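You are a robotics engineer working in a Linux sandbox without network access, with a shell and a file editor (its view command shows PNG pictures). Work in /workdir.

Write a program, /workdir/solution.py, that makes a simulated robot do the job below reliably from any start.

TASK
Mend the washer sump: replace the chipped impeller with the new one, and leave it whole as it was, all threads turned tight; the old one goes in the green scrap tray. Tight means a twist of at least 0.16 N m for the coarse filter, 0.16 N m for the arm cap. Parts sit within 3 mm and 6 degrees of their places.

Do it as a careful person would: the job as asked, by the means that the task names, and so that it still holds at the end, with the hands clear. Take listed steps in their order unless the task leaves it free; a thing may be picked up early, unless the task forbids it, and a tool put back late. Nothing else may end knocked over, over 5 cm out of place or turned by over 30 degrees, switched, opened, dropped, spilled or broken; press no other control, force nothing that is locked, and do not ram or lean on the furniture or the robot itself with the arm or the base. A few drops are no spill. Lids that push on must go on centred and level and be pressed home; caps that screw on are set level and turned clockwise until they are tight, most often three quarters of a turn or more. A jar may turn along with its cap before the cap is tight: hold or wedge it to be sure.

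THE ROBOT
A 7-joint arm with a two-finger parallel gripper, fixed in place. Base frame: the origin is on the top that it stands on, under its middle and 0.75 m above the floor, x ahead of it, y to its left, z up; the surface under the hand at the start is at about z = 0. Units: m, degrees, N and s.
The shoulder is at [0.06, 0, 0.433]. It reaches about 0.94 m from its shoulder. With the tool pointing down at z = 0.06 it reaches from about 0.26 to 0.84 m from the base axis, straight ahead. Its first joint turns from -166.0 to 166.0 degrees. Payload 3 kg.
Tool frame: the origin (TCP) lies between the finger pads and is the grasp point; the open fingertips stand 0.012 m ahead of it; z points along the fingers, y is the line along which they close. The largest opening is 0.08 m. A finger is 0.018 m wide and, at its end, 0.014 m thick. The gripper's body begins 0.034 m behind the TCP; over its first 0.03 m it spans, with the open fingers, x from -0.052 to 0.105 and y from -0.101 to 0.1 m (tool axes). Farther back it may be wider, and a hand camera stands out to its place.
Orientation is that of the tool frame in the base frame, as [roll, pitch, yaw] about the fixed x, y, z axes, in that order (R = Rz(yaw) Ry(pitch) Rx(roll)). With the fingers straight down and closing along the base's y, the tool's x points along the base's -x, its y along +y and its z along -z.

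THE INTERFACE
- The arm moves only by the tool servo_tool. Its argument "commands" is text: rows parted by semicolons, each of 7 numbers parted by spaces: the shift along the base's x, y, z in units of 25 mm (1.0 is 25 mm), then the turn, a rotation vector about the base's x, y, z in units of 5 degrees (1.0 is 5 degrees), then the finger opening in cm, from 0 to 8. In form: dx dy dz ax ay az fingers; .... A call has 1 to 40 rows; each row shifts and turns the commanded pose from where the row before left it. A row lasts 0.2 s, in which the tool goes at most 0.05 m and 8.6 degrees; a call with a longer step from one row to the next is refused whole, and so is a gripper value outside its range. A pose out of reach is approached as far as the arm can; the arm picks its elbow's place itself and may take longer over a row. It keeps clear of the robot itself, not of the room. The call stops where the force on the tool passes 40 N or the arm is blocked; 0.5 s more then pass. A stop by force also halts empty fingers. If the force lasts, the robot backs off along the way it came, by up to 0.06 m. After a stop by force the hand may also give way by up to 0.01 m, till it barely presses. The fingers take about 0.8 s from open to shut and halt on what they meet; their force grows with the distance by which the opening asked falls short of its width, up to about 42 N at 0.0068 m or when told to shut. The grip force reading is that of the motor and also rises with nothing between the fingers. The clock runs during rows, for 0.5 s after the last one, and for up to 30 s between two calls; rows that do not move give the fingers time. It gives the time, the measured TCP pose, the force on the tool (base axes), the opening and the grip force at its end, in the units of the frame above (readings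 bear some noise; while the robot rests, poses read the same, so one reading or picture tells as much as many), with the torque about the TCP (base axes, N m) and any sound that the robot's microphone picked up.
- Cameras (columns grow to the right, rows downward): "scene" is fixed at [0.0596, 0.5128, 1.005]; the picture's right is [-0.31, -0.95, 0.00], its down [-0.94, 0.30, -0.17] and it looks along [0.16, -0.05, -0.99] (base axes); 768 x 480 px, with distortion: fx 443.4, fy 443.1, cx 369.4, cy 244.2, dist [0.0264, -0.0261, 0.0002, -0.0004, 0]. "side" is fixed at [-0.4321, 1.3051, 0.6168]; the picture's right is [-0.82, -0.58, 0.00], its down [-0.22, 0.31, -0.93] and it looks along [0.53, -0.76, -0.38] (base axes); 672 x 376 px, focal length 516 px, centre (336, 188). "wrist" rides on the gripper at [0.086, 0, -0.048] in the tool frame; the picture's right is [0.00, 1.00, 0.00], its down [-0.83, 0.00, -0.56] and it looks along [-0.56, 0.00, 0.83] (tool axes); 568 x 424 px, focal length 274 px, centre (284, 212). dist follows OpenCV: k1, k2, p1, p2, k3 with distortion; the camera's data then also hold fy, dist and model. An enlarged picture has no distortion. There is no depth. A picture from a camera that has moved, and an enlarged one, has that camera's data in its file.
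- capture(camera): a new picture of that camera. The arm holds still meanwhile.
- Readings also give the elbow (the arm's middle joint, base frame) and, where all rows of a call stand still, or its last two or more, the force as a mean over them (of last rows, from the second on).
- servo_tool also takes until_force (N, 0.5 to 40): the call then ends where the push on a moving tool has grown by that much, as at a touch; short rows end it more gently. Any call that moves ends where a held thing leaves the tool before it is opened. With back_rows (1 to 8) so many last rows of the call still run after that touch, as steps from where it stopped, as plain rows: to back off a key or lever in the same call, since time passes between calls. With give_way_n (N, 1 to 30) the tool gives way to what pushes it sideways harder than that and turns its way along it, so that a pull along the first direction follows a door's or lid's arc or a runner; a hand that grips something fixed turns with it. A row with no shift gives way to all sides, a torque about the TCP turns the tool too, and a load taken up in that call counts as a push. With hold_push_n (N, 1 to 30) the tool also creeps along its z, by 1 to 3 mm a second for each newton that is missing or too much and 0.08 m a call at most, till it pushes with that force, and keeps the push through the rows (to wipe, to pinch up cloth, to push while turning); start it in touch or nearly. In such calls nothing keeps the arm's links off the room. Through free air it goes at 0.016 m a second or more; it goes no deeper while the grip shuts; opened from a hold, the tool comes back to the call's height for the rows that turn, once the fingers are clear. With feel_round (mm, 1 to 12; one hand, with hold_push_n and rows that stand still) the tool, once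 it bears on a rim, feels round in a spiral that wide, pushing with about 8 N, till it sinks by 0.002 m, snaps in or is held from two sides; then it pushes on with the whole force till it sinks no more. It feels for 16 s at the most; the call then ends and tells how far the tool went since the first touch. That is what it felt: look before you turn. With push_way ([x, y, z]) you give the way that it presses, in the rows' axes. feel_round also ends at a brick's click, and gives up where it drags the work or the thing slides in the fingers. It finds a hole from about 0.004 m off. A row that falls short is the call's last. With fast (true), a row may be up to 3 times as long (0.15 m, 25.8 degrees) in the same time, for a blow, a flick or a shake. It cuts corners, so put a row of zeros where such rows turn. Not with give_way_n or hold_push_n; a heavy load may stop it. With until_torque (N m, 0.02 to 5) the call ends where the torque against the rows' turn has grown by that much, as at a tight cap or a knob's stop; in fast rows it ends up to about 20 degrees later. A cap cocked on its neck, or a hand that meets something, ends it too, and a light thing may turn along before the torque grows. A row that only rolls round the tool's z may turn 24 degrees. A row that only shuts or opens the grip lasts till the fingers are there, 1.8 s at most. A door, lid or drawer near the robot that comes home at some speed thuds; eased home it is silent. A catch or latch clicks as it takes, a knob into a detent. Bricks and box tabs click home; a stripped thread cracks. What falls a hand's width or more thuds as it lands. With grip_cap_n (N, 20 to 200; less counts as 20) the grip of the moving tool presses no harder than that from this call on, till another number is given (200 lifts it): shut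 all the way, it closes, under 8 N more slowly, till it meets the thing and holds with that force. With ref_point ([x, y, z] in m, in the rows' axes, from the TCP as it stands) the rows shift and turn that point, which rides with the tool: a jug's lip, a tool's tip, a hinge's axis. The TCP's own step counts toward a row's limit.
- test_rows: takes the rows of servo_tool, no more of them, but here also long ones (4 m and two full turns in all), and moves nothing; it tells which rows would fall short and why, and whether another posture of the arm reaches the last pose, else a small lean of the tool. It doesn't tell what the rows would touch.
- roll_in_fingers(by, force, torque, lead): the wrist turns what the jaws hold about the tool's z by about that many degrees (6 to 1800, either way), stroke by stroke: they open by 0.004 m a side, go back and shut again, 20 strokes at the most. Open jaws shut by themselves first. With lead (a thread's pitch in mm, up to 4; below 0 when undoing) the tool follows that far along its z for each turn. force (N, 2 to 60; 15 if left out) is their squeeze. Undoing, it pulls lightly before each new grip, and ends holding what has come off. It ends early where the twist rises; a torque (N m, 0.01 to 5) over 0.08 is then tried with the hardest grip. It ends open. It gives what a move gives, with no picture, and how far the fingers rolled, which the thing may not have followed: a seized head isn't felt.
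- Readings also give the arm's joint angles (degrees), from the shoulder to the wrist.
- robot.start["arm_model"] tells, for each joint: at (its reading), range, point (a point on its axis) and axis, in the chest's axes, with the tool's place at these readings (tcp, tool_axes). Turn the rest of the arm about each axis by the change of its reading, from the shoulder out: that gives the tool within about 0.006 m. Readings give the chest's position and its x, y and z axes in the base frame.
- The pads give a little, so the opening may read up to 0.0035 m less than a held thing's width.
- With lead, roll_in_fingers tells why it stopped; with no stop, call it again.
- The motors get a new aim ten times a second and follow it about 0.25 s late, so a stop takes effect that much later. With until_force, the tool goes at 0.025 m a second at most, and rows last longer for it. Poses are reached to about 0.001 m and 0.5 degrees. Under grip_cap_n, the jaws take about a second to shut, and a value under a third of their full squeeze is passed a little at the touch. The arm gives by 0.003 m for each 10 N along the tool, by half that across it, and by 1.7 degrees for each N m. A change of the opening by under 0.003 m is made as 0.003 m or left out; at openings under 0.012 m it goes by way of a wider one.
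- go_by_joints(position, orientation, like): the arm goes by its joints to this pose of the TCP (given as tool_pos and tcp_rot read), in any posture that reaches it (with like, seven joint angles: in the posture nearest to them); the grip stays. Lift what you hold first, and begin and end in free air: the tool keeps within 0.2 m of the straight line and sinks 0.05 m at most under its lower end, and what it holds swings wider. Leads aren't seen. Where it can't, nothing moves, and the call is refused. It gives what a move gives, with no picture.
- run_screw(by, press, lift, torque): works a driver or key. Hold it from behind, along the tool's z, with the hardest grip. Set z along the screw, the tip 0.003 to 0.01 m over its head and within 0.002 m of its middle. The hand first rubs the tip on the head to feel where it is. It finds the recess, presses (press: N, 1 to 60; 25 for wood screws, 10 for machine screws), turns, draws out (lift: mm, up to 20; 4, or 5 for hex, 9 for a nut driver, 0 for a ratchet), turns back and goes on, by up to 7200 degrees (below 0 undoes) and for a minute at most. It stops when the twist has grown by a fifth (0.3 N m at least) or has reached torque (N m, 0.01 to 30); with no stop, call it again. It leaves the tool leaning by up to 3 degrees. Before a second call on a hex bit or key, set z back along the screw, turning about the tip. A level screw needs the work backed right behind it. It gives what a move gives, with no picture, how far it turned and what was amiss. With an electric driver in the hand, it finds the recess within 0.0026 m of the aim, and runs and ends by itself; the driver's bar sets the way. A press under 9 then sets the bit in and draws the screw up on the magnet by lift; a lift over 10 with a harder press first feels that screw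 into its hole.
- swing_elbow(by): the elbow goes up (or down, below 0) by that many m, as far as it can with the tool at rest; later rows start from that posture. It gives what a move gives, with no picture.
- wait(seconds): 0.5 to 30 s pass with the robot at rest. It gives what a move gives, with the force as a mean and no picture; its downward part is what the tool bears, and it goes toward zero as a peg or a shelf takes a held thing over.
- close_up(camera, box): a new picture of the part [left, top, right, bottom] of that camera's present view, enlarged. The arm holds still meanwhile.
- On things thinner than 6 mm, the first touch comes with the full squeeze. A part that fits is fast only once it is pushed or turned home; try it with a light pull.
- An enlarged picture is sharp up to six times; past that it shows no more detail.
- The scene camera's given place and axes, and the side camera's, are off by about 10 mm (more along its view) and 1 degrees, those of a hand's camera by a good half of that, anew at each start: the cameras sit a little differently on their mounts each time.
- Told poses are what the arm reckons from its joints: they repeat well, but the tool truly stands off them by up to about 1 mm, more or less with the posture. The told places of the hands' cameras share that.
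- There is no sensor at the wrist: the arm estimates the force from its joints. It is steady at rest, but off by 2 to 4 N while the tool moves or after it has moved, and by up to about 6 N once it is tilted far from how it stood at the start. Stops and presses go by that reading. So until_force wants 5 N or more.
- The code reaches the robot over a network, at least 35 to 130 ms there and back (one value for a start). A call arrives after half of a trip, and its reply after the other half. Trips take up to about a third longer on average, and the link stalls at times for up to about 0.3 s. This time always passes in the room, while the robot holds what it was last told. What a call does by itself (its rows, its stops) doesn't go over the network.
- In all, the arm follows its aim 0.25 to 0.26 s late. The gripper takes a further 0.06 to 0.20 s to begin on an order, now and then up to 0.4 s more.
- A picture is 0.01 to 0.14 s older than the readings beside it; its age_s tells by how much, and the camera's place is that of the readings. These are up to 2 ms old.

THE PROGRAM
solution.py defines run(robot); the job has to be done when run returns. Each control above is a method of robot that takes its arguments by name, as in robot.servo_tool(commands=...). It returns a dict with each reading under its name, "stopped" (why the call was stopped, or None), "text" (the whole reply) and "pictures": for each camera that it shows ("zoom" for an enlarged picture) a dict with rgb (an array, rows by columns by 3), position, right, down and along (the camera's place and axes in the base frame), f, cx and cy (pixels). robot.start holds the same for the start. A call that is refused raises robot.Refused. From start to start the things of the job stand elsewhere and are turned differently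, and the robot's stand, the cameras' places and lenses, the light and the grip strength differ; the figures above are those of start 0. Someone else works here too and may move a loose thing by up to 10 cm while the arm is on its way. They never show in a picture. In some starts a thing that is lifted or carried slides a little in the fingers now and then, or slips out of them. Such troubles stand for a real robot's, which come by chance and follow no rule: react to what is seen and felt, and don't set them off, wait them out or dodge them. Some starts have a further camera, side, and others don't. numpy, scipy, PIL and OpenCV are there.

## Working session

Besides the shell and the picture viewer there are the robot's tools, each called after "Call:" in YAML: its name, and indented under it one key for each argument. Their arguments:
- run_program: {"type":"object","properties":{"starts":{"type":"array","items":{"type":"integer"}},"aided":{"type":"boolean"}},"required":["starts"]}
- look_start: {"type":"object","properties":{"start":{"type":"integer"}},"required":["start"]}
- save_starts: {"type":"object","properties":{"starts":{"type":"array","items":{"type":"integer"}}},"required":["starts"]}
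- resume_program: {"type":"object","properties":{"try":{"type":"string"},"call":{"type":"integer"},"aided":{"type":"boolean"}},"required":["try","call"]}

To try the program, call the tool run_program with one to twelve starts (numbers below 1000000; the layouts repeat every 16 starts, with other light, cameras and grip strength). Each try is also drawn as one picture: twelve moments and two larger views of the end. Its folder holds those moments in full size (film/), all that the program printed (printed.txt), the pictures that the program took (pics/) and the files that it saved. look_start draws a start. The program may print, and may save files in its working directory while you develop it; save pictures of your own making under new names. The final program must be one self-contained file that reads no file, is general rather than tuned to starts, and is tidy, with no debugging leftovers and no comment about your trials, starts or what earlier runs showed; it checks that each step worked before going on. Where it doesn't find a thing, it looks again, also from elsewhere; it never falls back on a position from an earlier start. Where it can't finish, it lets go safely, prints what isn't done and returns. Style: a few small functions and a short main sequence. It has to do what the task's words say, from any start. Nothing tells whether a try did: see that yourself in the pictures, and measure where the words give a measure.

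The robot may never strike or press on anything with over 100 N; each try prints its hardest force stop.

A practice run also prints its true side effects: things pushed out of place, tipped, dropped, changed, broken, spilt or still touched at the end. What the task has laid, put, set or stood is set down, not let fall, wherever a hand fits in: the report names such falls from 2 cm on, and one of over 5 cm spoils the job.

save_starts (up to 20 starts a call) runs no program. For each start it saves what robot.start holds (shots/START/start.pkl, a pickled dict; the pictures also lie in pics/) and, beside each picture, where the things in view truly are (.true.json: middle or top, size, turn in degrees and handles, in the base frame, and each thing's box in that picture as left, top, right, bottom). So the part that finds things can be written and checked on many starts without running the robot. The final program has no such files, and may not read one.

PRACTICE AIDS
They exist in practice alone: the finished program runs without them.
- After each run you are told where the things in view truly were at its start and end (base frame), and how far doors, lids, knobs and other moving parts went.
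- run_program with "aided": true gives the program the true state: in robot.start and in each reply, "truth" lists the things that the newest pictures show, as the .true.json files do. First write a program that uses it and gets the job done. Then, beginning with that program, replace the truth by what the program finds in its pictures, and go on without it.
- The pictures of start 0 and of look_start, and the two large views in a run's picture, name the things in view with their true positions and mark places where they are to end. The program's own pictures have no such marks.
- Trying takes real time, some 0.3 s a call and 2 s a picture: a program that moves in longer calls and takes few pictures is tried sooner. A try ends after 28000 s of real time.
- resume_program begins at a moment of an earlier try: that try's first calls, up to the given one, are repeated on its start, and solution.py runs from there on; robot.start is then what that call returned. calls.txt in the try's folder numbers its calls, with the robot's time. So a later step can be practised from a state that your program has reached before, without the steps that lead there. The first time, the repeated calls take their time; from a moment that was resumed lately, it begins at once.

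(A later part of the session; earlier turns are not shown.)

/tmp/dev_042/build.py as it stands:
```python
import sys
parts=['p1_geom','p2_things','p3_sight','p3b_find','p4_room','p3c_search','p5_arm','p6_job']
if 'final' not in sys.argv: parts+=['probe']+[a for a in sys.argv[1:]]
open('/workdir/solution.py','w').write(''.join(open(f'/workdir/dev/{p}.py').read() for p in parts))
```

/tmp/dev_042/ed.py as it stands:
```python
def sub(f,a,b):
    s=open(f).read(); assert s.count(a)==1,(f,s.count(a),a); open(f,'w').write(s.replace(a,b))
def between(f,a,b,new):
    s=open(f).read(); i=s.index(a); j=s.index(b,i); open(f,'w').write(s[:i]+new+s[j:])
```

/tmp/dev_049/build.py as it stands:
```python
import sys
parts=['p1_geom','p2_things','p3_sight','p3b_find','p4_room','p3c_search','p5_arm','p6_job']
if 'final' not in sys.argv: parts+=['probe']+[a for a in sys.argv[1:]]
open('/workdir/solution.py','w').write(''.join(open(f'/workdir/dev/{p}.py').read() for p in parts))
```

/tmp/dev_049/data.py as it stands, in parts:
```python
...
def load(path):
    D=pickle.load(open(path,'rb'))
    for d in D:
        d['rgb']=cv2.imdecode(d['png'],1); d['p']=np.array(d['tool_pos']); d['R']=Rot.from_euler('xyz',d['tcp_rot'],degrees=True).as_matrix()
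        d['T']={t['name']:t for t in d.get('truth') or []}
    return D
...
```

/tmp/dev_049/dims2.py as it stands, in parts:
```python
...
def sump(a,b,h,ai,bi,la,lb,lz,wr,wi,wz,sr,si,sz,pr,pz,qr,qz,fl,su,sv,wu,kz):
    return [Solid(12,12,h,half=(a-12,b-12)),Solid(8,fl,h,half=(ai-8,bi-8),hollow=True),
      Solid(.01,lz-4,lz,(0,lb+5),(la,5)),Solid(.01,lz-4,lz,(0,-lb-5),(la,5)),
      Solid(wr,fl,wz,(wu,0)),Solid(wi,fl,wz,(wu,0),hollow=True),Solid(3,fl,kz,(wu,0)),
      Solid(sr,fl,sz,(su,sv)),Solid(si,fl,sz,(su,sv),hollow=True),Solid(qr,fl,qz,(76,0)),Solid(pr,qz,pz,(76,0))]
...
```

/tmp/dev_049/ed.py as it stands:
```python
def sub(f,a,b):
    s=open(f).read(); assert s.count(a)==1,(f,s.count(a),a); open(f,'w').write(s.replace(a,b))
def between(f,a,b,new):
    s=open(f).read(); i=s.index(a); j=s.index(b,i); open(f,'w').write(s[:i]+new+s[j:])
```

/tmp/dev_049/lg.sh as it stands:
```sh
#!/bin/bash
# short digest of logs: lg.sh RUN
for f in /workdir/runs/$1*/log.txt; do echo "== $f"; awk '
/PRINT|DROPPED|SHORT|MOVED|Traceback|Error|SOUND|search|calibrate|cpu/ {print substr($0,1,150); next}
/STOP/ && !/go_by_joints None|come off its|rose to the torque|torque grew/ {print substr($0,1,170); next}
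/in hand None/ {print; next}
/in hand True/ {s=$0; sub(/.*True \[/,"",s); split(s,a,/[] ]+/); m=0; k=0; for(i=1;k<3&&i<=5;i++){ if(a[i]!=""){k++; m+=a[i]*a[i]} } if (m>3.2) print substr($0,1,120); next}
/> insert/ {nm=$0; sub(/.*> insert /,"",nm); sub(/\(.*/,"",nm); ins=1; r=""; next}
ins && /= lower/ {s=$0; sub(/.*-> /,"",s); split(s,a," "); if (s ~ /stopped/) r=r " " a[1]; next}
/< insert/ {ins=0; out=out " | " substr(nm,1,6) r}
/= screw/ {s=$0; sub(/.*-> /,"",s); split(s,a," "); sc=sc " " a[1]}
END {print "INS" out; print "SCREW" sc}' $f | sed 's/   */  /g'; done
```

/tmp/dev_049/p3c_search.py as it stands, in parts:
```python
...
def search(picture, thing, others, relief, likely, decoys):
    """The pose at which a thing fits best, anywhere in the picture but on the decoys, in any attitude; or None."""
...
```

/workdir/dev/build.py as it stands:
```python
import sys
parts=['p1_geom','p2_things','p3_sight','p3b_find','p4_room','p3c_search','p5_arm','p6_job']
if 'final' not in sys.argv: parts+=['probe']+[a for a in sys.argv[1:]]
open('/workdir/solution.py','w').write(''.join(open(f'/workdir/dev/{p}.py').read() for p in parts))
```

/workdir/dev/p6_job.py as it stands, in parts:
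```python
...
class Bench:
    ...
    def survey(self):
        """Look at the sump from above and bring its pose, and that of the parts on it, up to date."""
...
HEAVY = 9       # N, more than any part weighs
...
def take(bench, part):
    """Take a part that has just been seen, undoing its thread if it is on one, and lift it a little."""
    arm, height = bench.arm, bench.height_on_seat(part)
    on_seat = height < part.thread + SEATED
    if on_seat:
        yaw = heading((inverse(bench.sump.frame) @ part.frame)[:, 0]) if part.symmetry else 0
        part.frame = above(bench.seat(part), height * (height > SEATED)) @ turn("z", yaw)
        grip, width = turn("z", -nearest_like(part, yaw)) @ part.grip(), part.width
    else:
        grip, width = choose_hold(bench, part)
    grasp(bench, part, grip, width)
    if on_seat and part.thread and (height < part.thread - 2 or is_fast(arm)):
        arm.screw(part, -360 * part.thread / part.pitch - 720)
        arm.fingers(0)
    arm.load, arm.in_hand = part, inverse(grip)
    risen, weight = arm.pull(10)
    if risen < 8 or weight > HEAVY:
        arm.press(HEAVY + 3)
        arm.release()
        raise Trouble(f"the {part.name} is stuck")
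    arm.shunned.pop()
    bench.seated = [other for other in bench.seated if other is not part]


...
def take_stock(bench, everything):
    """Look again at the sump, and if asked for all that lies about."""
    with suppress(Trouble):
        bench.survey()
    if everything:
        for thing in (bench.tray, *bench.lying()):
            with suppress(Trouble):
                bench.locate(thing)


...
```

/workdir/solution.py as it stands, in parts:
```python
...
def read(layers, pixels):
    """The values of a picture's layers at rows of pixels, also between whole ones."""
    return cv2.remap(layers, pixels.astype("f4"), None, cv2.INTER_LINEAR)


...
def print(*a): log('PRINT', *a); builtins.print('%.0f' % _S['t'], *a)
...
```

```bash
cd /workdir/dev && python3 - <<'E'
from ed import *
f='p6_job.py'
sub(f,'    if risen < 8 or weight > HEAVY:','    if risen < 6 or (on_seat and weight > HEAVY):')
sub(f,'''    """Look again at the sump, and if asked for all that lies about."""
    with suppress(Trouble):
        bench.survey()
    if everything:
''','''    """Look again at the sump. If asked, look for all that lies about and give failed poses a new chance."""
    with suppress(Trouble):
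        bench.survey()
    if everything:
        bench.arm.shunned.clear()
''')
E
grep -n "shunned" p*.py
./lg.sh 052 | grep -vE "search|cpu|calibrate" | cut -c1-170 | grep -v "slipped\|DROPPED" | head -70
```

```text
p5_arm.py:50:        self.shunned = []               # poses that did not work
p5_arm.py:86:                and all(efforts([frame, other], 5)[0] > 1.9 for other in self.shunned))
p5_arm.py:147:            self.shunned.append(goal)
p5_arm.py:152:            self.shunned.pop()
p6_job.py:246:    arm.shunned.append(tool)
p6_job.py:281:    arm.shunned.pop()
p6_job.py:478:        bench.arm.shunned.clear()
== /workdir/runs/052_start352/log.txt
 507.1 c221  in hand True [-3.4 -0.9  2.1] [-0.  0.  0.]
 641.9 c297  PRINT Trying again: the fingers did not close on the new impeller
 647.6 c301  MOVED new impeller [-223. -203.  19.] [-180. -223.  12.] yaw -15 last seen 617.7
 828.5 c400  SHORT row 23 (row 23: joint 2, 7 at its end (1 is at the shoulder); short by 0.002 m and 7.0 degrees; no clear posture reaches the la
1216.3 c578  PRINT The sump is mended.
INS | new im 0.41 | pump c 1.33 | flat s 0.32 | fine f -0.41 | coarse 0.77 | bearin -0.11 | spray  -0.14 | arm ca 0.08
SCREW -1200.00 -450.00 342.00 1062.00
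== /workdir/runs/052_start353/log.txt
 387.3 c150  STOP servo_tool stopped in row 24: the held thing left the tool; the commanded pose is now the measured one [91.6, 29.7, -0.1, 144.7, 0.2, 5.5, 90.7]
 412.4 c164  MOVED coarse filter [-187. -271.  35.] [-126. -313.  35.] yaw 1 last seen 400.9
 502.4 c217  SHORT row 27, 28, 29, 30 (row 27: joint 1, 2, 7 at its end (1 is at the shoulder); short by 0.01 m and 2.0 degrees; another posture o
 592.8 c278  in hand True [ 0.4 -0.1  3. ] [ 0.  0.  -0.1]
 810.4 c410  STOP servo_tool stopped in row 4: the held thing left the tool; the commanded pose is now the measured one [81.6, 23.8, -1.4, 151.7, 11.0, 4.3, 68.9]
1140.5 c548  PRINT The sump is mended.
INS | new im 0.36 | pump c 0.66 | flat s 2.32 0.57 | fine f -0.43 | coarse 0.90 | bearin -0.40 | spray  0.62 | arm ca 2.31 -0.18
SCREW -1200.00 -450.00 341.00 1061.00
== /workdir/runs/052_start354/log.txt
 202.0 c64  in hand True [ 1.5 -0.1 -1.1] [ 0. -0.  0.]
1056.7 c520  PRINT The sump is mended.
INS | new im 0.32 | pump c 1.19 | flat s -0.68 | fine f 0.13 | coarse 0.34 | bearin -0.03 | spray  0.26 | arm ca -0.33
SCREW -1200.00 -450.00 342.00 1062.00
== /workdir/runs/052_start355/log.txt
1001.5 c491  PRINT The sump is mended.
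INS | new im 0.46 | pump c 1.01 | flat s -0.14 | fine f 0.14 | coarse 0.57 | bearin -0.34 | spray  0.07 | arm ca -0.01
SCREW -1200.00 -450.00 342.00 1061.00
== /workdir/runs/052_start357/log.txt
 226.3 c80  STOP servo_tool stopped in row 2: the held thing left the tool; the commanded pose is now the measured one [28.9, 11.4, 13.3, 159.4, -15.5, 9.4, -32.7]
1022.3 c492  PRINT The sump is mended.
INS | new im 0.87 | pump c 1.14 | flat s -0.37 | fine f 0.75 | coarse 0.49 | bearin -0.34 | spray  -0.25 | arm ca -0.35
SCREW -1200.00 -450.00 342.00 1071.00
== /workdir/runs/052_start358/log.txt
 659.5 c336  in hand True [-0.4  0.7  1.7] [-0.  0.  0.]
1011.1 c489  PRINT The sump is mended.
INS | new im 0.28 | pump c 1.10 | flat s 0.31 | fine f -0.59 | coarse 0.53 | bearin -0.25 | spray  0.04 | arm ca -0.56
SCREW -1200.00 -450.00 342.00 1061.00
== /workdir/runs/052_start359/log.txt
 619.5 c316  PRINT Trying again: the flat sieve is stuck
 643.7 c330  SHORT row 9, 10, 11, 12, 13, 14, 15, 16, 17, 18, 19, 20, 21, 22, 23, 24, 25, 26, 27, 28, 29, 30 (row 9: joint 5, 6 at its end (1 is a
 643.7 c331  SHORT row 8, 9, 10, 11, 12, 13, 14, 15, 16, 17, 18, 19, 20, 21, 22, 23, 24, 25, 26, 27, 28, 29, 30 (row 8: joint 5, 6 at its end (1 i
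 643.7 c332  SHORT row 8, 9, 10, 11, 12, 13, 14, 15, 16, 17, 18, 19, 20, 21, 22, 23, 24, 25, 26, 27, 28, 29, 30, 31 (row 8: joint 5, 6 at its end 
 643.7 c333  SHORT row 9, 10, 11, 12, 13, 14, 15, 16, 17, 18, 19, 20, 21, 22, 23, 24, 25, 26, 27, 28, 29, 30 (row 9: joint 5, 6 at its end (1 is a
 655.0 c334  PRINT Trying again: the robot refused: it found no way there; nothing moved
 655.0 c335  SHORT row 8, 9, 10, 11, 12, 13, 14, 15, 16, 17, 18, 19, 20, 21, 22, 23, 24, 25, 26, 27, 28, 29 (row 8: joint 5, 6 at its end (1 is at
 655.0 c336  SHORT row 8, 9, 10, 11, 12, 13, 14, 15, 16, 17, 18, 19, 20, 21, 22, 23, 24, 25, 26, 27, 28, 29, 30 (row 8: joint 5, 6 at its end (1 i
 655.0 c337  SHORT row 8, 9, 10, 11, 12, 13, 14, 15, 16, 17, 18, 19, 20, 21, 22, 23, 24, 25, 26, 27, 28, 29, 30, 31 (row 8: joint 5, 6 at its end 
 655.0 c338  SHORT row 8, 9, 10, 11, 12, 13, 14, 15, 16, 17, 18, 19, 20, 21, 22, 23, 24, 25, 26, 27, 28, 29 (row 8: joint 5, 6 at its end (1 is at
 717.2 c362  SHORT row 9, 10, 11, 12, 13, 14, 15, 16, 17, 18, 19, 20, 21, 22, 23, 24, 25, 26, 27, 28, 29, 30 (row 9: joint 5, 6 at its end (1 is a
 717.2 c363  SHORT row 9, 10, 11, 12, 13, 14, 15, 16, 17, 18, 19, 20, 21, 22, 23, 24, 25, 26, 27, 28, 29, 30, 31 (row 9: joint 5, 6 at its end (1 
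 717.2 c364  SHORT row 8, 9, 10, 11, 12, 13, 14, 15, 16, 17, 18, 19, 20, 21, 22, 23, 24, 25, 26, 27, 28, 29, 30, 31 (row 8: joint 5, 6 at its end 
 717.2 c365  SHORT row 9, 10, 11, 12, 13, 14, 15, 16, 17, 18, 19, 20, 21, 22, 23, 24, 25, 26, 27, 28, 29, 30 (row 9: joint 5, 6 at its end (1 is a
 726.8 c366  STOP servo_tool stopped in row 5: the held thing left the tool; the commanded pose is now the measured one [-97.8, 25.3, 43.1, 151.4, -151.3, 20.7, -46.0
 734.8 c370  SHORT row 5 (row 5: joint 7 at its end (1 is at the shoulder); short by 0.011 m and 6.0 degrees; another posture of the arm reaches the l
 736.4 c372  SHORT row 3, 4 (row 3: joint 1, 7 at its end (1 is at the shoulder); short by 0.017 m and 7.0 degrees; another posture of the arm reach
 737.4 c374  SHORT row 3, 4, 5, 6, 7 (row 3: joint 1, 7 at its end (1 is at the shoulder); short by 0.02 m and 7.0 degrees; another posture of the a
 796.0 c410  SHORT row 8, 9, 10, 11, 12, 13, 14, 15, 16, 17, 18, 19, 20, 21, 22, 23, 24, 25, 26, 27, 28, 29 (row 8: joint 5, 6 at its end (1 is at
 796.0 c411  SHORT row 8, 9, 10, 11, 12, 13, 14, 15, 16, 17, 18, 19, 20, 21, 22, 23, 24, 25, 26, 27, 28, 29, 30 (row 8: joint 5, 6 at its end (1 i
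 796.0 c412  SHORT row 8, 9, 10, 11, 12, 13, 14, 15, 16, 17, 18, 19, 20, 21, 22, 23, 24, 25, 26, 27, 28, 29, 30, 31 (row 8: joint 5, 6 at its end 
 796.0 c413  SHORT row 8, 9, 10, 11, 12, 13, 14, 15, 16, 17, 18, 19, 20, 21, 22, 23, 24, 25, 26, 27, 28, 29 (row 8: joint 5, 6 at its end (1 is at
 807.9 c414  PRINT Trying again: the robot refused: it found no way there; nothing moved
 807.9 c415  SHORT row 8, 9, 10, 11, 12, 13, 14, 15, 16, 17, 18, 19, 20, 21, 22, 23, 24, 25, 26, 27, 28, 29 (row 8: joint 5, 6 at its end (1 is at
 807.9 c416  SHORT row 8, 9, 10, 11, 12, 13, 14, 15, 16, 17, 18, 19, 20, 21, 22, 23, 24, 25, 26, 27, 28, 29, 30 (row 8: joint 5, 6 at its end (1 i
 807.9 c417  SHORT row 8, 9, 10, 11, 12, 13, 14, 15, 16, 17, 18, 19, 20, 21, 22, 23, 24, 25, 26, 27, 28, 29, 30, 31 (row 8: joint 5, 6 at its end 
 807.9 c418  SHORT row 8, 9, 10, 11, 12, 13, 14, 15, 16, 17, 18, 19, 20, 21, 22, 23, 24, 25, 26, 27, 28, 29 (row 8: joint 5, 6 at its end (1 is at
 869.0 c441  SHORT row 8, 9, 10, 11, 12, 13, 14, 15, 16, 17, 18, 19, 20, 21, 22, 23, 24, 25, 26, 27, 28, 29 (row 8: joint 5, 6 at its end (1 is at
 869.0 c442  SHORT row 8, 9, 10, 11, 12, 13, 14, 15, 16, 17, 18, 19, 20, 21, 22, 23, 24, 25, 26, 27, 28, 29, 30 (row 8: joint 5, 6 at its end (1 i
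 869.0 c443  SHORT row 8, 9, 10, 11, 12, 13, 14, 15, 16, 17, 18, 19, 20, 21, 22, 23, 24, 25, 26, 27, 28, 29, 30, 31 (row 8: joint 5, 6 at its end 
 869.0 c444  SHORT row 8, 9, 10, 11, 12, 13, 14, 15, 16, 17, 18, 19, 20, 21, 22, 23, 24, 25, 26, 27, 28, 29 (row 8: joint 5, 6 at its end (1 is at
 881.0 c445  PRINT Trying again: the robot refused: it found no way there; nothing moved
 881.0 c446  SHORT row 8, 9, 10, 11, 12, 13, 14, 15, 16, 17, 18, 19, 20, 21, 22, 23, 24, 25, 26, 27, 28, 29 (row 8: joint 5, 6 at its end (1 is at
```

```bash
cd /workdir/dev && python3 build.py final && cp ../solution.py sol_053.py && awk 'length>120' ../solution.py; wc ../solution.py; python3 - <<'E'
import ast,re
s=open('/workdir/solution.py').read(); t=ast.parse(s)
names=[n.name for n in ast.walk(t) if isinstance(n,(ast.FunctionDef,ast.ClassDef))]
for n in set(names):
    if len(re.findall(r'\b'+n+r'\b',s))<2: print('unused',n)
for n in re.findall(r'^([A-Z_, ]+) = ',s,re.M):
    for m in n.split(', '):
        if len(re.findall(r'\b'+m.strip()+r'\b',s))<2: print('unused const',m)
print([w for w in ('truth','open(','pickle','imwrite','TODO') if w in s])
E
```

```text
 1404  8271 66296 ../solution.py
[]
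```

Call:
run_program:
  starts: [400,401,402,403,404,405,406,407,408,409,410,411]

```text
start 400: the program ran to its end; ended at 969 s after 452 calls; force stops 0; side effects: none; picture: runs/053_start400/film.png
truly, at the start (base frame, m): new impeller middle [0.118, 0.57, 0.02], turned -70.0 degrees; flat sieve middle [0.32, 0.347, 0.08], turned -90.0 degrees; fine filter middle [0.284, 0.343, 0.053], turned -90.0 degrees; bearing ring middle [0.32, 0.271, 0.085], turned -90.0 degrees; spray arm middle [0.32, 0.271, 0.107], turned -90.0 degrees; coarse filter middle [0.284, 0.343, 0.06], turned -90.0 degrees; arm cap middle [0.32, 0.271, 0.125], turned -90.0 degrees; scrap tray top [0.285, 0.605, 0.016], turned 160.0 degrees
truly, at the end (base frame, m): new impeller middle [0.321, 0.418, 0.033], turned -89.0 degrees; flat sieve middle [0.321, 0.346, 0.08], turned -90.0 degrees; fine filter middle [0.285, 0.342, 0.053], turned -90.0 degrees; bearing ring middle [0.322, 0.27, 0.085], turned -120.0 degrees; spray arm middle [0.322, 0.27, 0.107], turned -89.0 degrees; coarse filter middle [0.285, 0.342, 0.06], turned -164.0 degrees; arm cap middle [0.321, 0.27, 0.125], turned -135.0 degrees; chipped impeller middle [0.284, 0.605, 0.029], turned -90.0 degrees; scrap tray top [0.285, 0.605, 0.016], turned 160.0 degrees; green scrap tray middle [0.285, 0.605, 0.023], turned 160.0 degrees; washer sump middle [0.321, 0.346, 0.07], turned -90.0 degrees; red tea towel middle [0.221, 0.874, 0.032], its own corners [[0.174, 1.004, 0.001], [0.203, 0.845, 0.001], [0.269, 0.821, 0.007], [0.238, 0.94, 0.065]], 14% lying open; dishwasher sump board middle [0.39, 0.347, 0.006], turned -90.0 degrees; leaflet middle [0.547, 0.347, 0.145], turned -90.0 degrees
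The sump is mended.

start 401: the program ran to its end; ended at 937 s after 434 calls; force stops 0; side effects: none; picture: runs/053_start401/film.png
truly, at the start (base frame, m): new impeller middle [0.226, 0.419, 0.025], turned 60.0 degrees; flat sieve middle [0.32, 0.247, 0.08], turned -90.0 degrees; fine filter middle [0.284, 0.243, 0.053], turned -90.0 degrees; bearing ring middle [0.32, 0.171, 0.085], turned -90.0 degrees; spray arm middle [0.32, 0.171, 0.107], turned -90.0 degrees; coarse filter middle [0.284, 0.243, 0.06], turned -90.0 degrees; arm cap middle [0.32, 0.171, 0.125], turned -90.0 degrees; scrap tray top [0.345, 0.497, 0.016], turned -90.0 degrees; green scrap tray middle [0.345, 0.497, 0.023], turned -90.0 degrees; washer sump middle [0.32, 0.247, 0.07], turned -90.0 degrees; dishwasher sump board middle [0.39, 0.247, 0.006], turned -90.0 degrees
truly, at the end (base frame, m): new impeller middle [0.321, 0.314, 0.033], turned -32.0 degrees; flat sieve middle [0.319, 0.242, 0.08], turned -92.0 degrees; fine filter middle [0.282, 0.239, 0.053], turned -91.0 degrees; bearing ring middle [0.315, 0.166, 0.085], turned -122.0 degrees; spray arm middle [0.315, 0.165, 0.107], turned -93.0 degrees; coarse filter middle [0.282, 0.239, 0.06], turned -154.0 degrees; arm cap middle [0.315, 0.166, 0.125], turned -123.0 degrees; chipped impeller middle [0.346, 0.496, 0.029], turned -91.0 degrees; scrap tray top [0.345, 0.497, 0.016], turned -90.0 degrees; green scrap tray middle [0.345, 0.497, 0.023], turned -90.0 degrees; washer sump middle [0.318, 0.242, 0.07], turned -92.0 degrees; dishwasher sump board middle [0.39, 0.247, 0.006], turned -90.0 degrees; leaflet middle [0.547, 0.247, 0.145], turned -90.0 degrees; red tea towel middle [0.221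, 0.774, 0.032], its own corners [[0.174, 0.904, 0.001], [0.204, 0.745, 0.001], [0.269, 0.721, 0.007], [0.238, 0.84, 0.065]], 14% lying open
The sump is mended.

start 402: the program ran to its end; ended at 918 s after 431 calls; force stops 0; side effects: none; picture: runs/053_start402/film.png
truly, at the start (base frame, m): new impeller middle [0.535, 0.306, 0.025], turned 15.0 degrees; flat sieve middle [0.472, 0.019, 0.08], turned -135.0 degrees; fine filter middle [0.443, 0.042, 0.053], turned -135.0 degrees; bearing ring middle [0.418, -0.035, 0.085], turned -135.0 degrees; spray arm middle [0.418, -0.035, 0.107], turned -135.0 degrees; coarse filter middle [0.443, 0.042, 0.06], turned -135.0 degrees; arm cap middle [0.418, -0.035, 0.125], turned -135.0 degrees; scrap tray top [0.652, 0.196, 0.016], turned 16.0 degrees; washer sump middle [0.472, 0.019, 0.07], turned -135.0 degrees; dishwasher sump board middle [0.521, -0.031, 0.006], turned -135.0 degrees; leaflet middle [0.632, -0.141, 0.145], turned -135.0 degrees; green scrap tray middle [0.652, 0.196, 0.023], turned 16.0 degrees
truly, at the end (base frame, m): new impeller middle [0.521, 0.069, 0.033], turned -15.0 degrees; flat sieve middle [0.471, 0.017, 0.08], turned -135.0 degrees; fine filter middle [0.443, 0.04, 0.053], turned -135.0 degrees; bearing ring middle [0.417, -0.036, 0.085], turned -165.0 degrees; spray arm middle [0.417, -0.036, 0.107], turned -135.0 degrees; coarse filter middle [0.442, 0.041, 0.06], turned 117.0 degrees; arm cap middle [0.417, -0.036, 0.125], turned 150.0 degrees; chipped impeller middle [0.653, 0.197, 0.029], turned -136.0 degrees; scrap tray top [0.652, 0.196, 0.016], turned 16.0 degrees; green scrap tray middle [0.652, 0.196, 0.023], turned 16.0 degrees;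 washer sump middle [0.47, 0.018, 0.07], turned -135.0 degrees; dishwasher sump board middle [0.521, -0.031, 0.006], turned -135.0 degrees; red tea towel middle [0.774, 0.461, 0.032], its own corners [[0.833, 0.586, 0.001], [0.742, 0.453, 0.001], [0.771, 0.39, 0.007], [0.833, 0.496, 0.065]], 14% lying open; leaflet middle [0.632, -0.141, 0.145], turned -135.0 degrees
The sump is mended.

start 403: the program ran to its end; ended at 943 s after 444 calls; force stops 0; side effects: none; picture: runs/053_start403/film.png
truly, at the start (base frame, m): new impeller middle [0.514, 0.228, 0.025], turned 162.0 degrees; flat sieve middle [0.472, 0.019, 0.08], turned -135.0 degrees; fine filter middle [0.443, 0.042, 0.053], turned -135.0 degrees; bearing ring middle [0.418, -0.035, 0.085], turned -135.0 degrees; spray arm middle [0.418, -0.035, 0.107], turned -135.0 degrees; coarse filter middle [0.443, 0.042, 0.06], turned -135.0 degrees; arm cap middle [0.418, -0.035, 0.125], turned -135.0 degrees; scrap tray top [0.666, 0.178, 0.016], turned -135.0 degrees; leaflet middle [0.632, -0.141, 0.145], turned -135.0 degrees; washer sump middle [0.472, 0.019, 0.07], turned -135.0 degrees; dishwasher sump board middle [0.521, -0.031, 0.006], turned -135.0 degrees
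truly, at the end (base frame, m): new impeller middle [0.521, 0.069, 0.033], turned 164.0 degrees; flat sieve middle [0.469, 0.019, 0.08], turned -136.0 degrees; fine filter middle [0.441, 0.042, 0.053], turned -136.0 degrees; bearing ring middle [0.415, -0.034, 0.085], turned -166.0 degrees; spray arm middle [0.415, -0.035, 0.107], turned -136.0 degrees; coarse filter middle [0.441, 0.042, 0.06], turned 122.0 degrees; arm cap middle [0.415, -0.035, 0.125], turned -173.0 degrees; chipped impeller middle [0.666, 0.179, 0.029], turned -143.0 degrees; scrap tray top [0.666, 0.178, 0.016], turned -135.0 degrees; green scrap tray middle [0.666, 0.178, 0.023], turned -135.0 degrees; washer sump middle [0.469, 0.019, 0.07], turned -136.0 degrees; dishwasher sump board middle [0.521, -0.031, 0.006], turned -135.0 degrees; leaflet middle [0.632, -0.141, 0.145], turned -135.0 degrees; red tea towel middle [0.774, 0.461, 0.032], its own corners [[0.833, 0.586, 0.001], [0.742, 0.453, 0.001], [0.771, 0.39, 0.007], [0.833, 0.496, 0.065]], 14% lying open
Trying again: the pump cover slipped out of the fingers
The sump is mended.

start 404: the program ran to its end; ended at 958 s after 449 calls; force stops 0; side effects: none; picture: runs/053_start404/film.png
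truly, at the start (base frame, m): new impeller middle [0.465, 0.201, 0.025], turned 105.0 degrees; flat sieve middle [0.472, 0.019, 0.08], turned -135.0 degrees; fine filter middle [0.443, 0.042, 0.053], turned -135.0 degrees; bearing ring middle [0.418, -0.035, 0.085], turned -135.0 degrees; spray arm middle [0.418, -0.035, 0.107], turned -135.0 degrees; coarse filter middle [0.443, 0.042, 0.06], turned -135.0 degrees; arm cap middle [0.418, -0.035, 0.125], turned -135.0 degrees; scrap tray top [0.666, 0.178, 0.016], turned -135.0 degrees; leaflet middle [0.632, -0.141, 0.145], turned -135.0 degrees; washer sump middle [0.472, 0.019, 0.07], turned -135.0 degrees; dishwasher sump board middle [0.521, -0.031, 0.006], turned -135.0 degrees; green scrap tray middle [0.666, 0.178, 0.023], turned -135.0 degrees
truly, at the end (base frame, m): new impeller middle [0.521, 0.069, 0.033], turned 45.0 degrees; flat sieve middle [0.471, 0.017, 0.08], turned -135.0 degrees; fine filter middle [0.442, 0.04, 0.053], turned -140.0 degrees; bearing ring middle [0.417, -0.036, 0.085], turned -135.0 degrees; spray arm middle [0.417, -0.036, 0.107], turned -135.0 degrees; coarse filter middle [0.442, 0.041, 0.06], turned 159.0 degrees; arm cap middle [0.417, -0.036, 0.125], turned -153.0 degrees; chipped impeller middle [0.667, 0.177, 0.029], turned -136.0 degrees; scrap tray top [0.666, 0.178, 0.016], turned -135.0 degrees; green scrap tray middle [0.666, 0.178, 0.023], turned -135.0 degrees; washer sump middle [0.47, 0.018, 0.07], turned -135.0 degrees; dishwasher sump board middle [0.521, -0.031, 0.006], turned -135.0 degrees; leaflet middle [0.632, -0.141, 0.145], turned -135.0 degrees; red tea towel middle [0.774, 0.461, 0.032], its own corners [[0.833, 0.586, 0.001], [0.742, 0.453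, 0.001], [0.771, 0.39, 0.007], [0.833, 0.496, 0.065]], 14% lying open
Trying again: the fingers did not close on the new impeller
The sump is mended.

start 405: the program ran to its end; ended at 905 s after 432 calls; force stops 0; side effects: none; picture: runs/053_start405/film.png
truly, at the start (base frame, m): new impeller middle [0.19, 0.564, 0.025], turned -112.0 degrees; flat sieve middle [0.32, 0.347, 0.08], turned -90.0 degrees; fine filter middle [0.284, 0.343, 0.053], turned -90.0 degrees; bearing ring middle [0.32, 0.271, 0.085], turned -90.0 degrees; spray arm middle [0.32, 0.271, 0.107], turned -90.0 degrees; coarse filter middle [0.284, 0.343, 0.06], turned -90.0 degrees; arm cap middle [0.32, 0.271, 0.125], turned -90.0 degrees; scrap tray top [0.302, 0.608, 0.016], turned 56.0 degrees; leaflet middle [0.547, 0.347, 0.145], turned -90.0 degrees; washer sump middle [0.32, 0.347, 0.07], turned -90.0 degrees; dishwasher sump board middle [0.39, 0.347, 0.006], turned -90.0 degrees
truly, at the end (base frame, m): new impeller middle [0.319, 0.417, 0.033], turned -90.0 degrees; flat sieve middle [0.319, 0.346, 0.08], turned -90.0 degrees; fine filter middle [0.283, 0.341, 0.053], turned -90.0 degrees; bearing ring middle [0.32, 0.269, 0.085], turned -90.0 degrees; spray arm middle [0.32, 0.269, 0.107], turned -90.0 degrees; coarse filter middle [0.283, 0.341, 0.06], turned -180.0 degrees; arm cap middle [0.319, 0.269, 0.125], turned -131.0 degrees; chipped impeller middle [0.303, 0.608, 0.029], turned -90.0 degrees; scrap tray top [0.302, 0.608, 0.016], turned 56.0 degrees; green scrap tray middle [0.302, 0.608, 0.023], turned 56.0 degrees; washer sump middle [0.319, 0.345, 0.07], turned -90.0 degrees; red tea towel middle [0.221, 0.874, 0.032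], its own corners [[0.174, 1.004, 0.001], [0.204, 0.845, 0.001], [0.269, 0.821, 0.007], [0.238, 0.94, 0.065]], 14% lying open; dishwasher sump board middle [0.39, 0.347, 0.006], turned -90.0 degrees; leaflet middle [0.547, 0.347, 0.145], turned -90.0 degrees
The sump is mended.

start 406: the program ran to its end; ended at 930 s after 448 calls; force stops 0; side effects: none; picture: runs/053_start406/film.png
truly, at the start (base frame, m): new impeller middle [0.134, 0.553, 0.025], turned -66.0 degrees; flat sieve middle [0.32, 0.347, 0.08], turned -90.0 degrees; fine filter middle [0.284, 0.343, 0.053], turned -90.0 degrees; bearing ring middle [0.32, 0.271, 0.085], turned -90.0 degrees; spray arm middle [0.32, 0.271, 0.107], turned -90.0 degrees; coarse filter middle [0.284, 0.343, 0.06], turned -90.0 degrees; arm cap middle [0.32, 0.271, 0.125], turned -90.0 degrees; scrap tray top [0.345, 0.597, 0.016], turned -90.0 degrees; washer sump middle [0.32, 0.347, 0.07], turned -90.0 degrees; green scrap tray middle [0.345, 0.597, 0.023], turned -90.0 degrees; dishwasher sump board middle [0.39, 0.347, 0.006], turned -90.0 degrees
truly, at the end (base frame, m): new impeller middle [0.319, 0.418, 0.033], turned -29.0 degrees; flat sieve middle [0.319, 0.346, 0.08], turned -90.0 degrees; fine filter middle [0.283, 0.342, 0.053], turned -85.0 degrees; bearing ring middle [0.318, 0.27, 0.085], turned -97.0 degrees; spray arm middle [0.319, 0.27, 0.107], turned -90.0 degrees; coarse filter middle [0.283, 0.342, 0.06], turned -165.0 degrees; arm cap middle [0.319, 0.27, 0.125], turned -123.0 degrees; chipped impeller middle [0.345, 0.597, 0.029], turned -103.0 degrees; scrap tray top [0.345, 0.597, 0.016], turned -90.0 degrees; green scrap tray middle [0.345,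 0.597, 0.023], turned -90.0 degrees; washer sump middle [0.319, 0.346, 0.07], turned -90.0 degrees; dishwasher sump board middle [0.39, 0.347, 0.006], turned -90.0 degrees; leaflet middle [0.547, 0.347, 0.145], turned -90.0 degrees; red tea towel middle [0.221, 0.874, 0.032], its own corners [[0.174, 1.004, 0.001], [0.204, 0.845, 0.001], [0.269, 0.821, 0.007], [0.238, 0.94, 0.065]], 14% lying open
Trying again: the fingers did not close on the pump cover
The sump is mended.

start 407: the program ran to its end; ended at 989 s after 469 calls; force stops 0; side effects: none; picture: runs/053_start407/film.png
truly, at the start (base frame, m): new impeller middle [0.516, 0.25, 0.025], turned -163.0 degrees; flat sieve middle [0.472, 0.019, 0.08], turned -135.0 degrees; fine filter middle [0.443, 0.042, 0.053], turned -135.0 degrees; bearing ring middle [0.418, -0.035, 0.085], turned -135.0 degrees; spray arm middle [0.418, -0.035, 0.107], turned -135.0 degrees; coarse filter middle [0.443, 0.042, 0.06], turned -135.0 degrees; arm cap middle [0.418, -0.035, 0.125], turned -135.0 degrees; scrap tray top [0.666, 0.178, 0.016], turned -135.0 degrees; washer sump middle [0.472, 0.019, 0.07], turned -135.0 degrees; green scrap tray middle [0.666, 0.178, 0.023], turned -135.0 degrees
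truly, at the end (base frame, m): new impeller middle [0.522, 0.07, 0.033], turned -135.0 degrees; flat sieve middle [0.471, 0.019, 0.08], turned -135.0 degrees; fine filter middle [0.443, 0.042, 0.053], turned 83.0 degrees; bearing ring middle [0.418, -0.035, 0.085], turned -145.0 degrees; spray arm middle [0.417, -0.035, 0.107], turned -135.0 degrees; coarse filter middle [0.443, 0.042, 0.06], turned 134.0 degrees; arm cap middle [0.417, -0.035, 0.125], turned -179.0 degrees; chipped impeller middle [0.667, 0.179, 0.029], turned -136.0 degrees; scrap tray top [0.666, 0.178, 0.016], turned -135.0 degrees; green scrap tray middle [0.666, 0.178, 0.023], turned -135.0 degrees; washer sump middle [0.471, 0.019, 0.07], turned -135.0 degrees; dishwasher sump board middle [0.521, -0.031, 0.006], turned -135.0 degrees; leaflet middle [0.632, -0.141, 0.145], turned -135.0 degrees; red tea towel middle [0.774, 0.461, 0.032], its own corners [[0.833, 0.586, 0.001], [0.742, 0.453, 0.001], [0.771, 0.39, 0.007], [0.833, 0.496, 0.065]], 14% lying open
Trying again: the fine filter slipped out of the fingers
Trying again: the fingers did not close on the bearing ring
The sump is mended.

start 408: the program ran to its end; ended at 935 s after 425 calls; force stops 0; side effects: none; picture: runs/053_start408/film.png
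truly, at the start (base frame, m): new impeller middle [0.436, 0.192, 0.025], turned -79.0 degrees; flat sieve middle [0.472, 0.019, 0.08], turned -135.0 degrees; fine filter middle [0.443, 0.042, 0.053], turned -135.0 degrees; bearing ring middle [0.418, -0.035, 0.085], turned -135.0 degrees; spray arm middle [0.418, -0.035, 0.107], turned -135.0 degrees; coarse filter middle [0.443, 0.042, 0.06], turned -135.0 degrees; arm cap middle [0.418, -0.035, 0.125], turned -135.0 degrees; scrap tray top [0.666, 0.178, 0.016], turned -135.0 degrees; leaflet middle [0.632, -0.141, 0.145], turned -135.0 degrees; washer sump middle [0.472, 0.019, 0.07], turned -135.0 degrees; dishwasher sump board middle [0.521, -0.031, 0.006], turned -135.0 degrees
truly, at the end (base frame, m): new impeller middle [0.521, 0.068, 0.033], turned -75.0 degrees; flat sieve middle [0.471, 0.017, 0.08], turned -135.0 degrees; fine filter middle [0.442, 0.04, 0.053], turned -130.0 degrees; bearing ring middle [0.417, -0.037, 0.085], turned -135.0 degrees; spray arm middle [0.417, -0.037, 0.107], turned -135.0 degrees; coarse filter middle [0.442, 0.04, 0.06], turned 142.0 degrees; arm cap middle [0.416, -0.036, 0.125], turned -151.0 degrees; chipped impeller middle [0.667, 0.178, 0.029], turned -134.0 degrees; scrap tray top [0.666, 0.178, 0.016], turned -135.0 degrees; green scrap tray middle [0.666, 0.178, 0.023], turned -135.0 degrees; washer sump middle [0.47, 0.017, 0.07], turned -135.0 degrees; dishwasher sump board middle [0.521, -0.031, 0.006], turned -135.0 degrees; leaflet middle [0.632, -0.141, 0.145], turned -135.0 degrees; red tea towel middle [0.774, 0.461, 0.032], its own corners [[0.833, 0.586, 0.001], [0.742, 0.453, 0.001], [0.771, 0.39, 0.007], [0.833, 0.496, 0.065]], 14% lying open
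The sump is mended.

start 409: the program ran to its end; ended at 913 s after 425 calls; force stops 0; side effects: none; picture: runs/053_start409/film.png
truly, at the start (base frame, m): new impeller middle [0.373, 0.102, 0.025], turned 14.0 degrees; flat sieve middle [0.472, 0.019, 0.08], turned -135.0 degrees; fine filter middle [0.443, 0.042, 0.053], turned -135.0 degrees; bearing ring middle [0.418, -0.035, 0.085], turned -135.0 degrees; spray arm middle [0.418, -0.035, 0.107], turned -135.0 degrees; coarse filter middle [0.443, 0.042, 0.06], turned -135.0 degrees; arm cap middle [0.418, -0.035, 0.125], turned -135.0 degrees; scrap tray top [0.666, 0.178, 0.016], turned -135.0 degrees; washer sump middle [0.472, 0.019, 0.07], turned -135.0 degrees; leaflet middle [0.632, -0.141, 0.145], turned -135.0 degrees; dishwasher sump board middle [0.521, -0.031, 0.006], turned -135.0 degrees
truly, at the end (base frame, m): new impeller middle [0.522, 0.068, 0.033], turned -15.0 degrees; flat sieve middle [0.471, 0.018, 0.08], turned -135.0 degrees; fine filter middle [0.443, 0.04, 0.053], turned -136.0 degrees; bearing ring middle [0.417, -0.036, 0.085], turned -166.0 degrees; spray arm middle [0.417, -0.036, 0.107], turned -136.0 degrees; coarse filter middle [0.442, 0.041, 0.06], turned 141.0 degrees; arm cap middle [0.416, -0.035, 0.125], turned -165.0 degrees; chipped impeller middle [0.667, 0.178, 0.029], turned -136.0 degrees; scrap tray top [0.666, 0.178, 0.016], turned -135.0 degrees; green scrap tray middle [0.666, 0.178, 0.023], turned -135.0 degrees; washer sump middle [0.47, 0.018, 0.07], turned -135.0 degrees; dishwasher sump board middle [0.521, -0.031, 0.006], turned -135.0 degrees; leaflet middle [0.632, -0.141, 0.145], turned -135.0 degrees; red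 tea towel middle [0.774, 0.461, 0.032], its own corners [[0.833, 0.586, 0.001], [0.742, 0.453, 0.001], [0.771, 0.39, 0.007], [0.833, 0.496, 0.065]], 14% lying open
The sump is mended.

start 410: the program ran to its end; ended at 933 s after 428 calls; force stops 0; side effects: none; picture: runs/053_start410/film.png
truly, at the start (base frame, m): new impeller middle [0.514, 0.309, 0.025], turned 18.0 degrees; flat sieve middle [0.472, 0.019, 0.08], turned -135.0 degrees; fine filter middle [0.443, 0.042, 0.053], turned -135.0 degrees; bearing ring middle [0.418, -0.035, 0.085], turned -135.0 degrees; spray arm middle [0.418, -0.035, 0.107], turned -135.0 degrees; coarse filter middle [0.443, 0.042, 0.06], turned -135.0 degrees; arm cap middle [0.418, -0.035, 0.125], turned -135.0 degrees; scrap tray top [0.666, 0.178, 0.016], turned -135.0 degrees; washer sump middle [0.472, 0.019, 0.07], turned -135.0 degrees; leaflet middle [0.632, -0.141, 0.145], turned -135.0 degrees; dishwasher sump board middle [0.521, -0.031, 0.006], turned -135.0 degrees
truly, at the end (base frame, m): new impeller middle [0.521, 0.069, 0.033], turned -15.0 degrees; flat sieve middle [0.47, 0.019, 0.08], turned -135.0 degrees; fine filter middle [0.441, 0.041, 0.053], turned -143.0 degrees; bearing ring middle [0.416, -0.034, 0.085], turned -127.0 degrees; spray arm middle [0.415, -0.035, 0.107], turned -135.0 degrees; coarse filter middle [0.441, 0.041, 0.06], turned 149.0 degrees; arm cap middle [0.416, -0.035, 0.125], turned -179.0 degrees; chipped impeller middle [0.667, 0.178, 0.029], turned -135.0 degrees; scrap tray top [0.666, 0.178, 0.016], turned -135.0 degrees; green scrap tray middle [0.666, 0.178, 0.023], turned -135.0 degrees; washer sump middle [0.47, 0.019, 0.07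], turned -135.0 degrees; dishwasher sump board middle [0.521, -0.031, 0.006], turned -135.0 degrees; leaflet middle [0.632, -0.141, 0.145], turned -135.0 degrees; red tea towel middle [0.774, 0.461, 0.032], its own corners [[0.833, 0.586, 0.001], [0.742, 0.453, 0.001], [0.771, 0.39, 0.007], [0.833, 0.496, 0.065]], 14% lying open
The sump is mended.

start 411: the program ran to its end; ended at 937 s after 452 calls; force stops 0; side effects: none; picture: runs/053_start411/film.png
truly, at the start (base frame, m): new impeller middle [0.535, 0.306, 0.025], turned 67.0 degrees; flat sieve middle [0.472, 0.019, 0.08], turned -135.0 degrees; fine filter middle [0.443, 0.042, 0.053], turned -135.0 degrees; bearing ring middle [0.418, -0.035, 0.085], turned -135.0 degrees; spray arm middle [0.418, -0.035, 0.107], turned -135.0 degrees; coarse filter middle [0.443, 0.042, 0.06], turned -135.0 degrees; arm cap middle [0.418, -0.035, 0.125], turned -135.0 degrees; scrap tray top [0.666, 0.178, 0.016], turned -135.0 degrees; green scrap tray middle [0.666, 0.178, 0.023], turned -135.0 degrees
truly, at the end (base frame, m): new impeller middle [0.521, 0.069, 0.033], turned 45.0 degrees; flat sieve middle [0.47, 0.018, 0.08], turned -135.0 degrees; fine filter middle [0.441, 0.041, 0.053], turned -135.0 degrees; bearing ring middle [0.417, -0.036, 0.085], turned -136.0 degrees; spray arm middle [0.417, -0.036, 0.107], turned -135.0 degrees; coarse filter middle [0.442, 0.041, 0.06], turned -55.0 degrees; arm cap middle [0.417, -0.036, 0.125], turned -157.0 degrees; chipped impeller middle [0.667, 0.178, 0.029], turned -136.0 degrees; scrap tray top [0.666, 0.178, 0.016], turned -135.0 degrees; green scrap tray middle [0.666, 0.178, 0.023], turned -135.0 degrees; washer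 sump middle [0.47, 0.018, 0.07], turned -135.0 degrees; dishwasher sump board middle [0.521, -0.031, 0.006], turned -135.0 degrees; leaflet middle [0.632, -0.141, 0.145], turned -135.0 degrees; red tea towel middle [0.774, 0.461, 0.032], its own corners [[0.833, 0.586, 0.001], [0.742, 0.453, 0.001], [0.771, 0.39, 0.007], [0.833, 0.496, 0.065]], 14% lying open
Trying again: the coarse filter slipped out of the fingers
The sump is mended.
```

View /workdir/runs/053_start401/film.png

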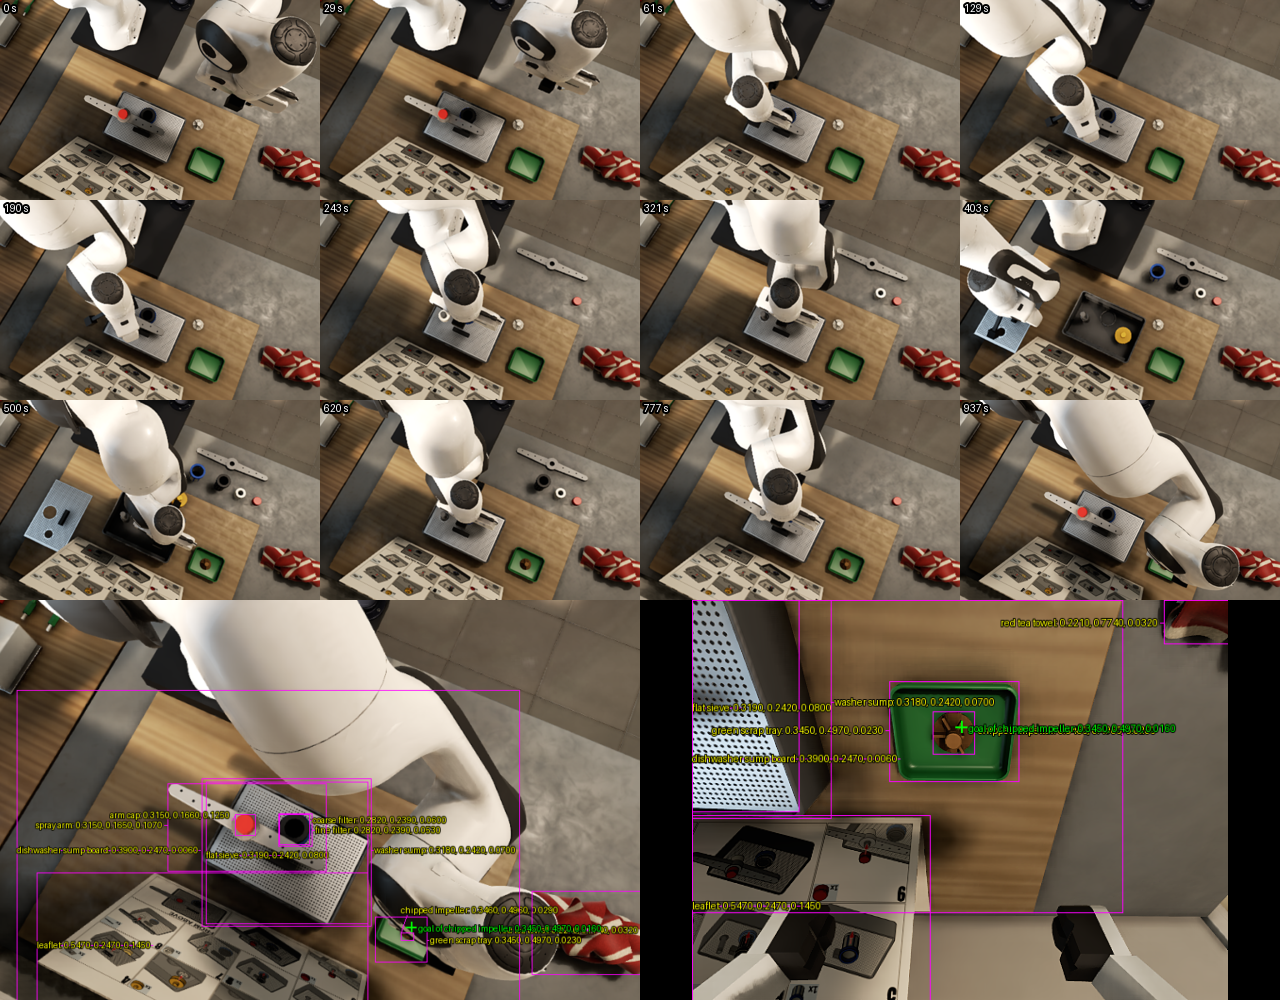

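```bash
cd /workdir/dev; cat > t28.py <<'E'
import sys,pickle,glob,numpy as np,re
for run in sys.argv[1:]:
  for fn in sorted(glob.glob(f'/workdir/runs/{run}*/data.pkl')):
    L=open(fn.replace('data.pkl','log.txt')).read().splitlines()
    steps=[(float(l.split()[0]),re.search(r'> (take_off|put_on|scrap) ([a-z ]+)',l).group(0)[2:]) for l in L if re.search(r'> (take_off|put_on|scrap) ',l)]
    f=open(fn,'rb'); last=None; out=[]; first=None
    while True:
        try: d=pickle.load(f)
        except EOFError: break
        for t in d['truth'] or []:
            if t['name']=='washer sump':
                c=np.r_[np.array(t['centre'][:2])*1000,t['yaw']]
                if first is None: first=c
                if last is not None and np.abs(c-last[0]).max()>.55:
                    s=[n for tt,n in steps if tt<d['t']-.1]; s0=[n for tt,n in steps if tt<last[1]+.1]
                    out.append('%s..%s %s'%(s0[-1][:14] if s0 else '',s[-1][:14],np.round(c-last[0],1)))
                last=c,d['t']
    if last: print(fn.split('/')[-2],np.round(last[0]-first,1)); print('    '+'\n    '.join(out))
E
python3 t28.py 052 049_start33 049_start34 2>&1 | head -90
```

```text
052_start352 [-1. -1.  0.]
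    put_on pump co..put_on pump co [ 0. -1.  0.]
    put_on coarse ..put_on coarse  [-1.  0.  0.]
052_start353 [-3.  0.  0.]
    take_off coars..take_off coars [-1.  0.  0.]
    put_on coarse ..put_on coarse  [-2.  0.  0.]
052_start354 [-2. -1.  0.]
    take_off arm c..take_off arm c [-1.  0.  0.]
    put_on arm cap..put_on arm cap [-1. -1.  0.]
052_start355 [-2. -1.  0.]
    take_off coars..take_off coars [-1.  0.  0.]
    put_on arm cap..put_on arm cap [-1. -1.  0.]
052_start357 [-1. -2.  0.]
    put_on pump co..put_on pump co [-1.  0.  0.]
    put_on coarse ..put_on coarse  [ 0. -1.  1.]
    put_on arm cap..put_on arm cap [ 0. -1. -1.]
052_start358 [-1. -1.  0.]
    put_on coarse ..put_on coarse  [-1.  0.  0.]
    put_on arm cap..put_on arm cap [ 0. -1.  0.]
052_start359 [-1.  0.  0.]
    take_off pump ..take_off pump  [-1.  0.  0.]
052_start366 [-1. -2.  0.]
    put_on coarse ..put_on coarse  [-1. -1.  0.]
    put_on arm cap..put_on arm cap [ 0. -1.  0.]
049_start337 [-1. -2.  0.]
    take_off beari..take_off beari [ 0. -1.  0.]
    put_on coarse ..put_on coarse  [-1. -1.  0.]
049_start338 [-2. -1.  0.]
    take_off arm c..take_off arm c [-1.  0.  0.]
    put_on coarse ..put_on coarse  [-1.  0.  0.]
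    put_on arm cap..put_on arm cap [ 0. -1.  0.]
049_start339 [-2. -1.  0.]
    take_off arm c..take_off arm c [-1.  0.  0.]
    put_on coarse ..put_on coarse  [-1. -1.  0.]
049_start341 [-2. -1.  0.]
    put_on pump co..put_on pump co [ 0. -1.  0.]
    put_on coarse ..put_on coarse  [-2.  0.  0.]
```

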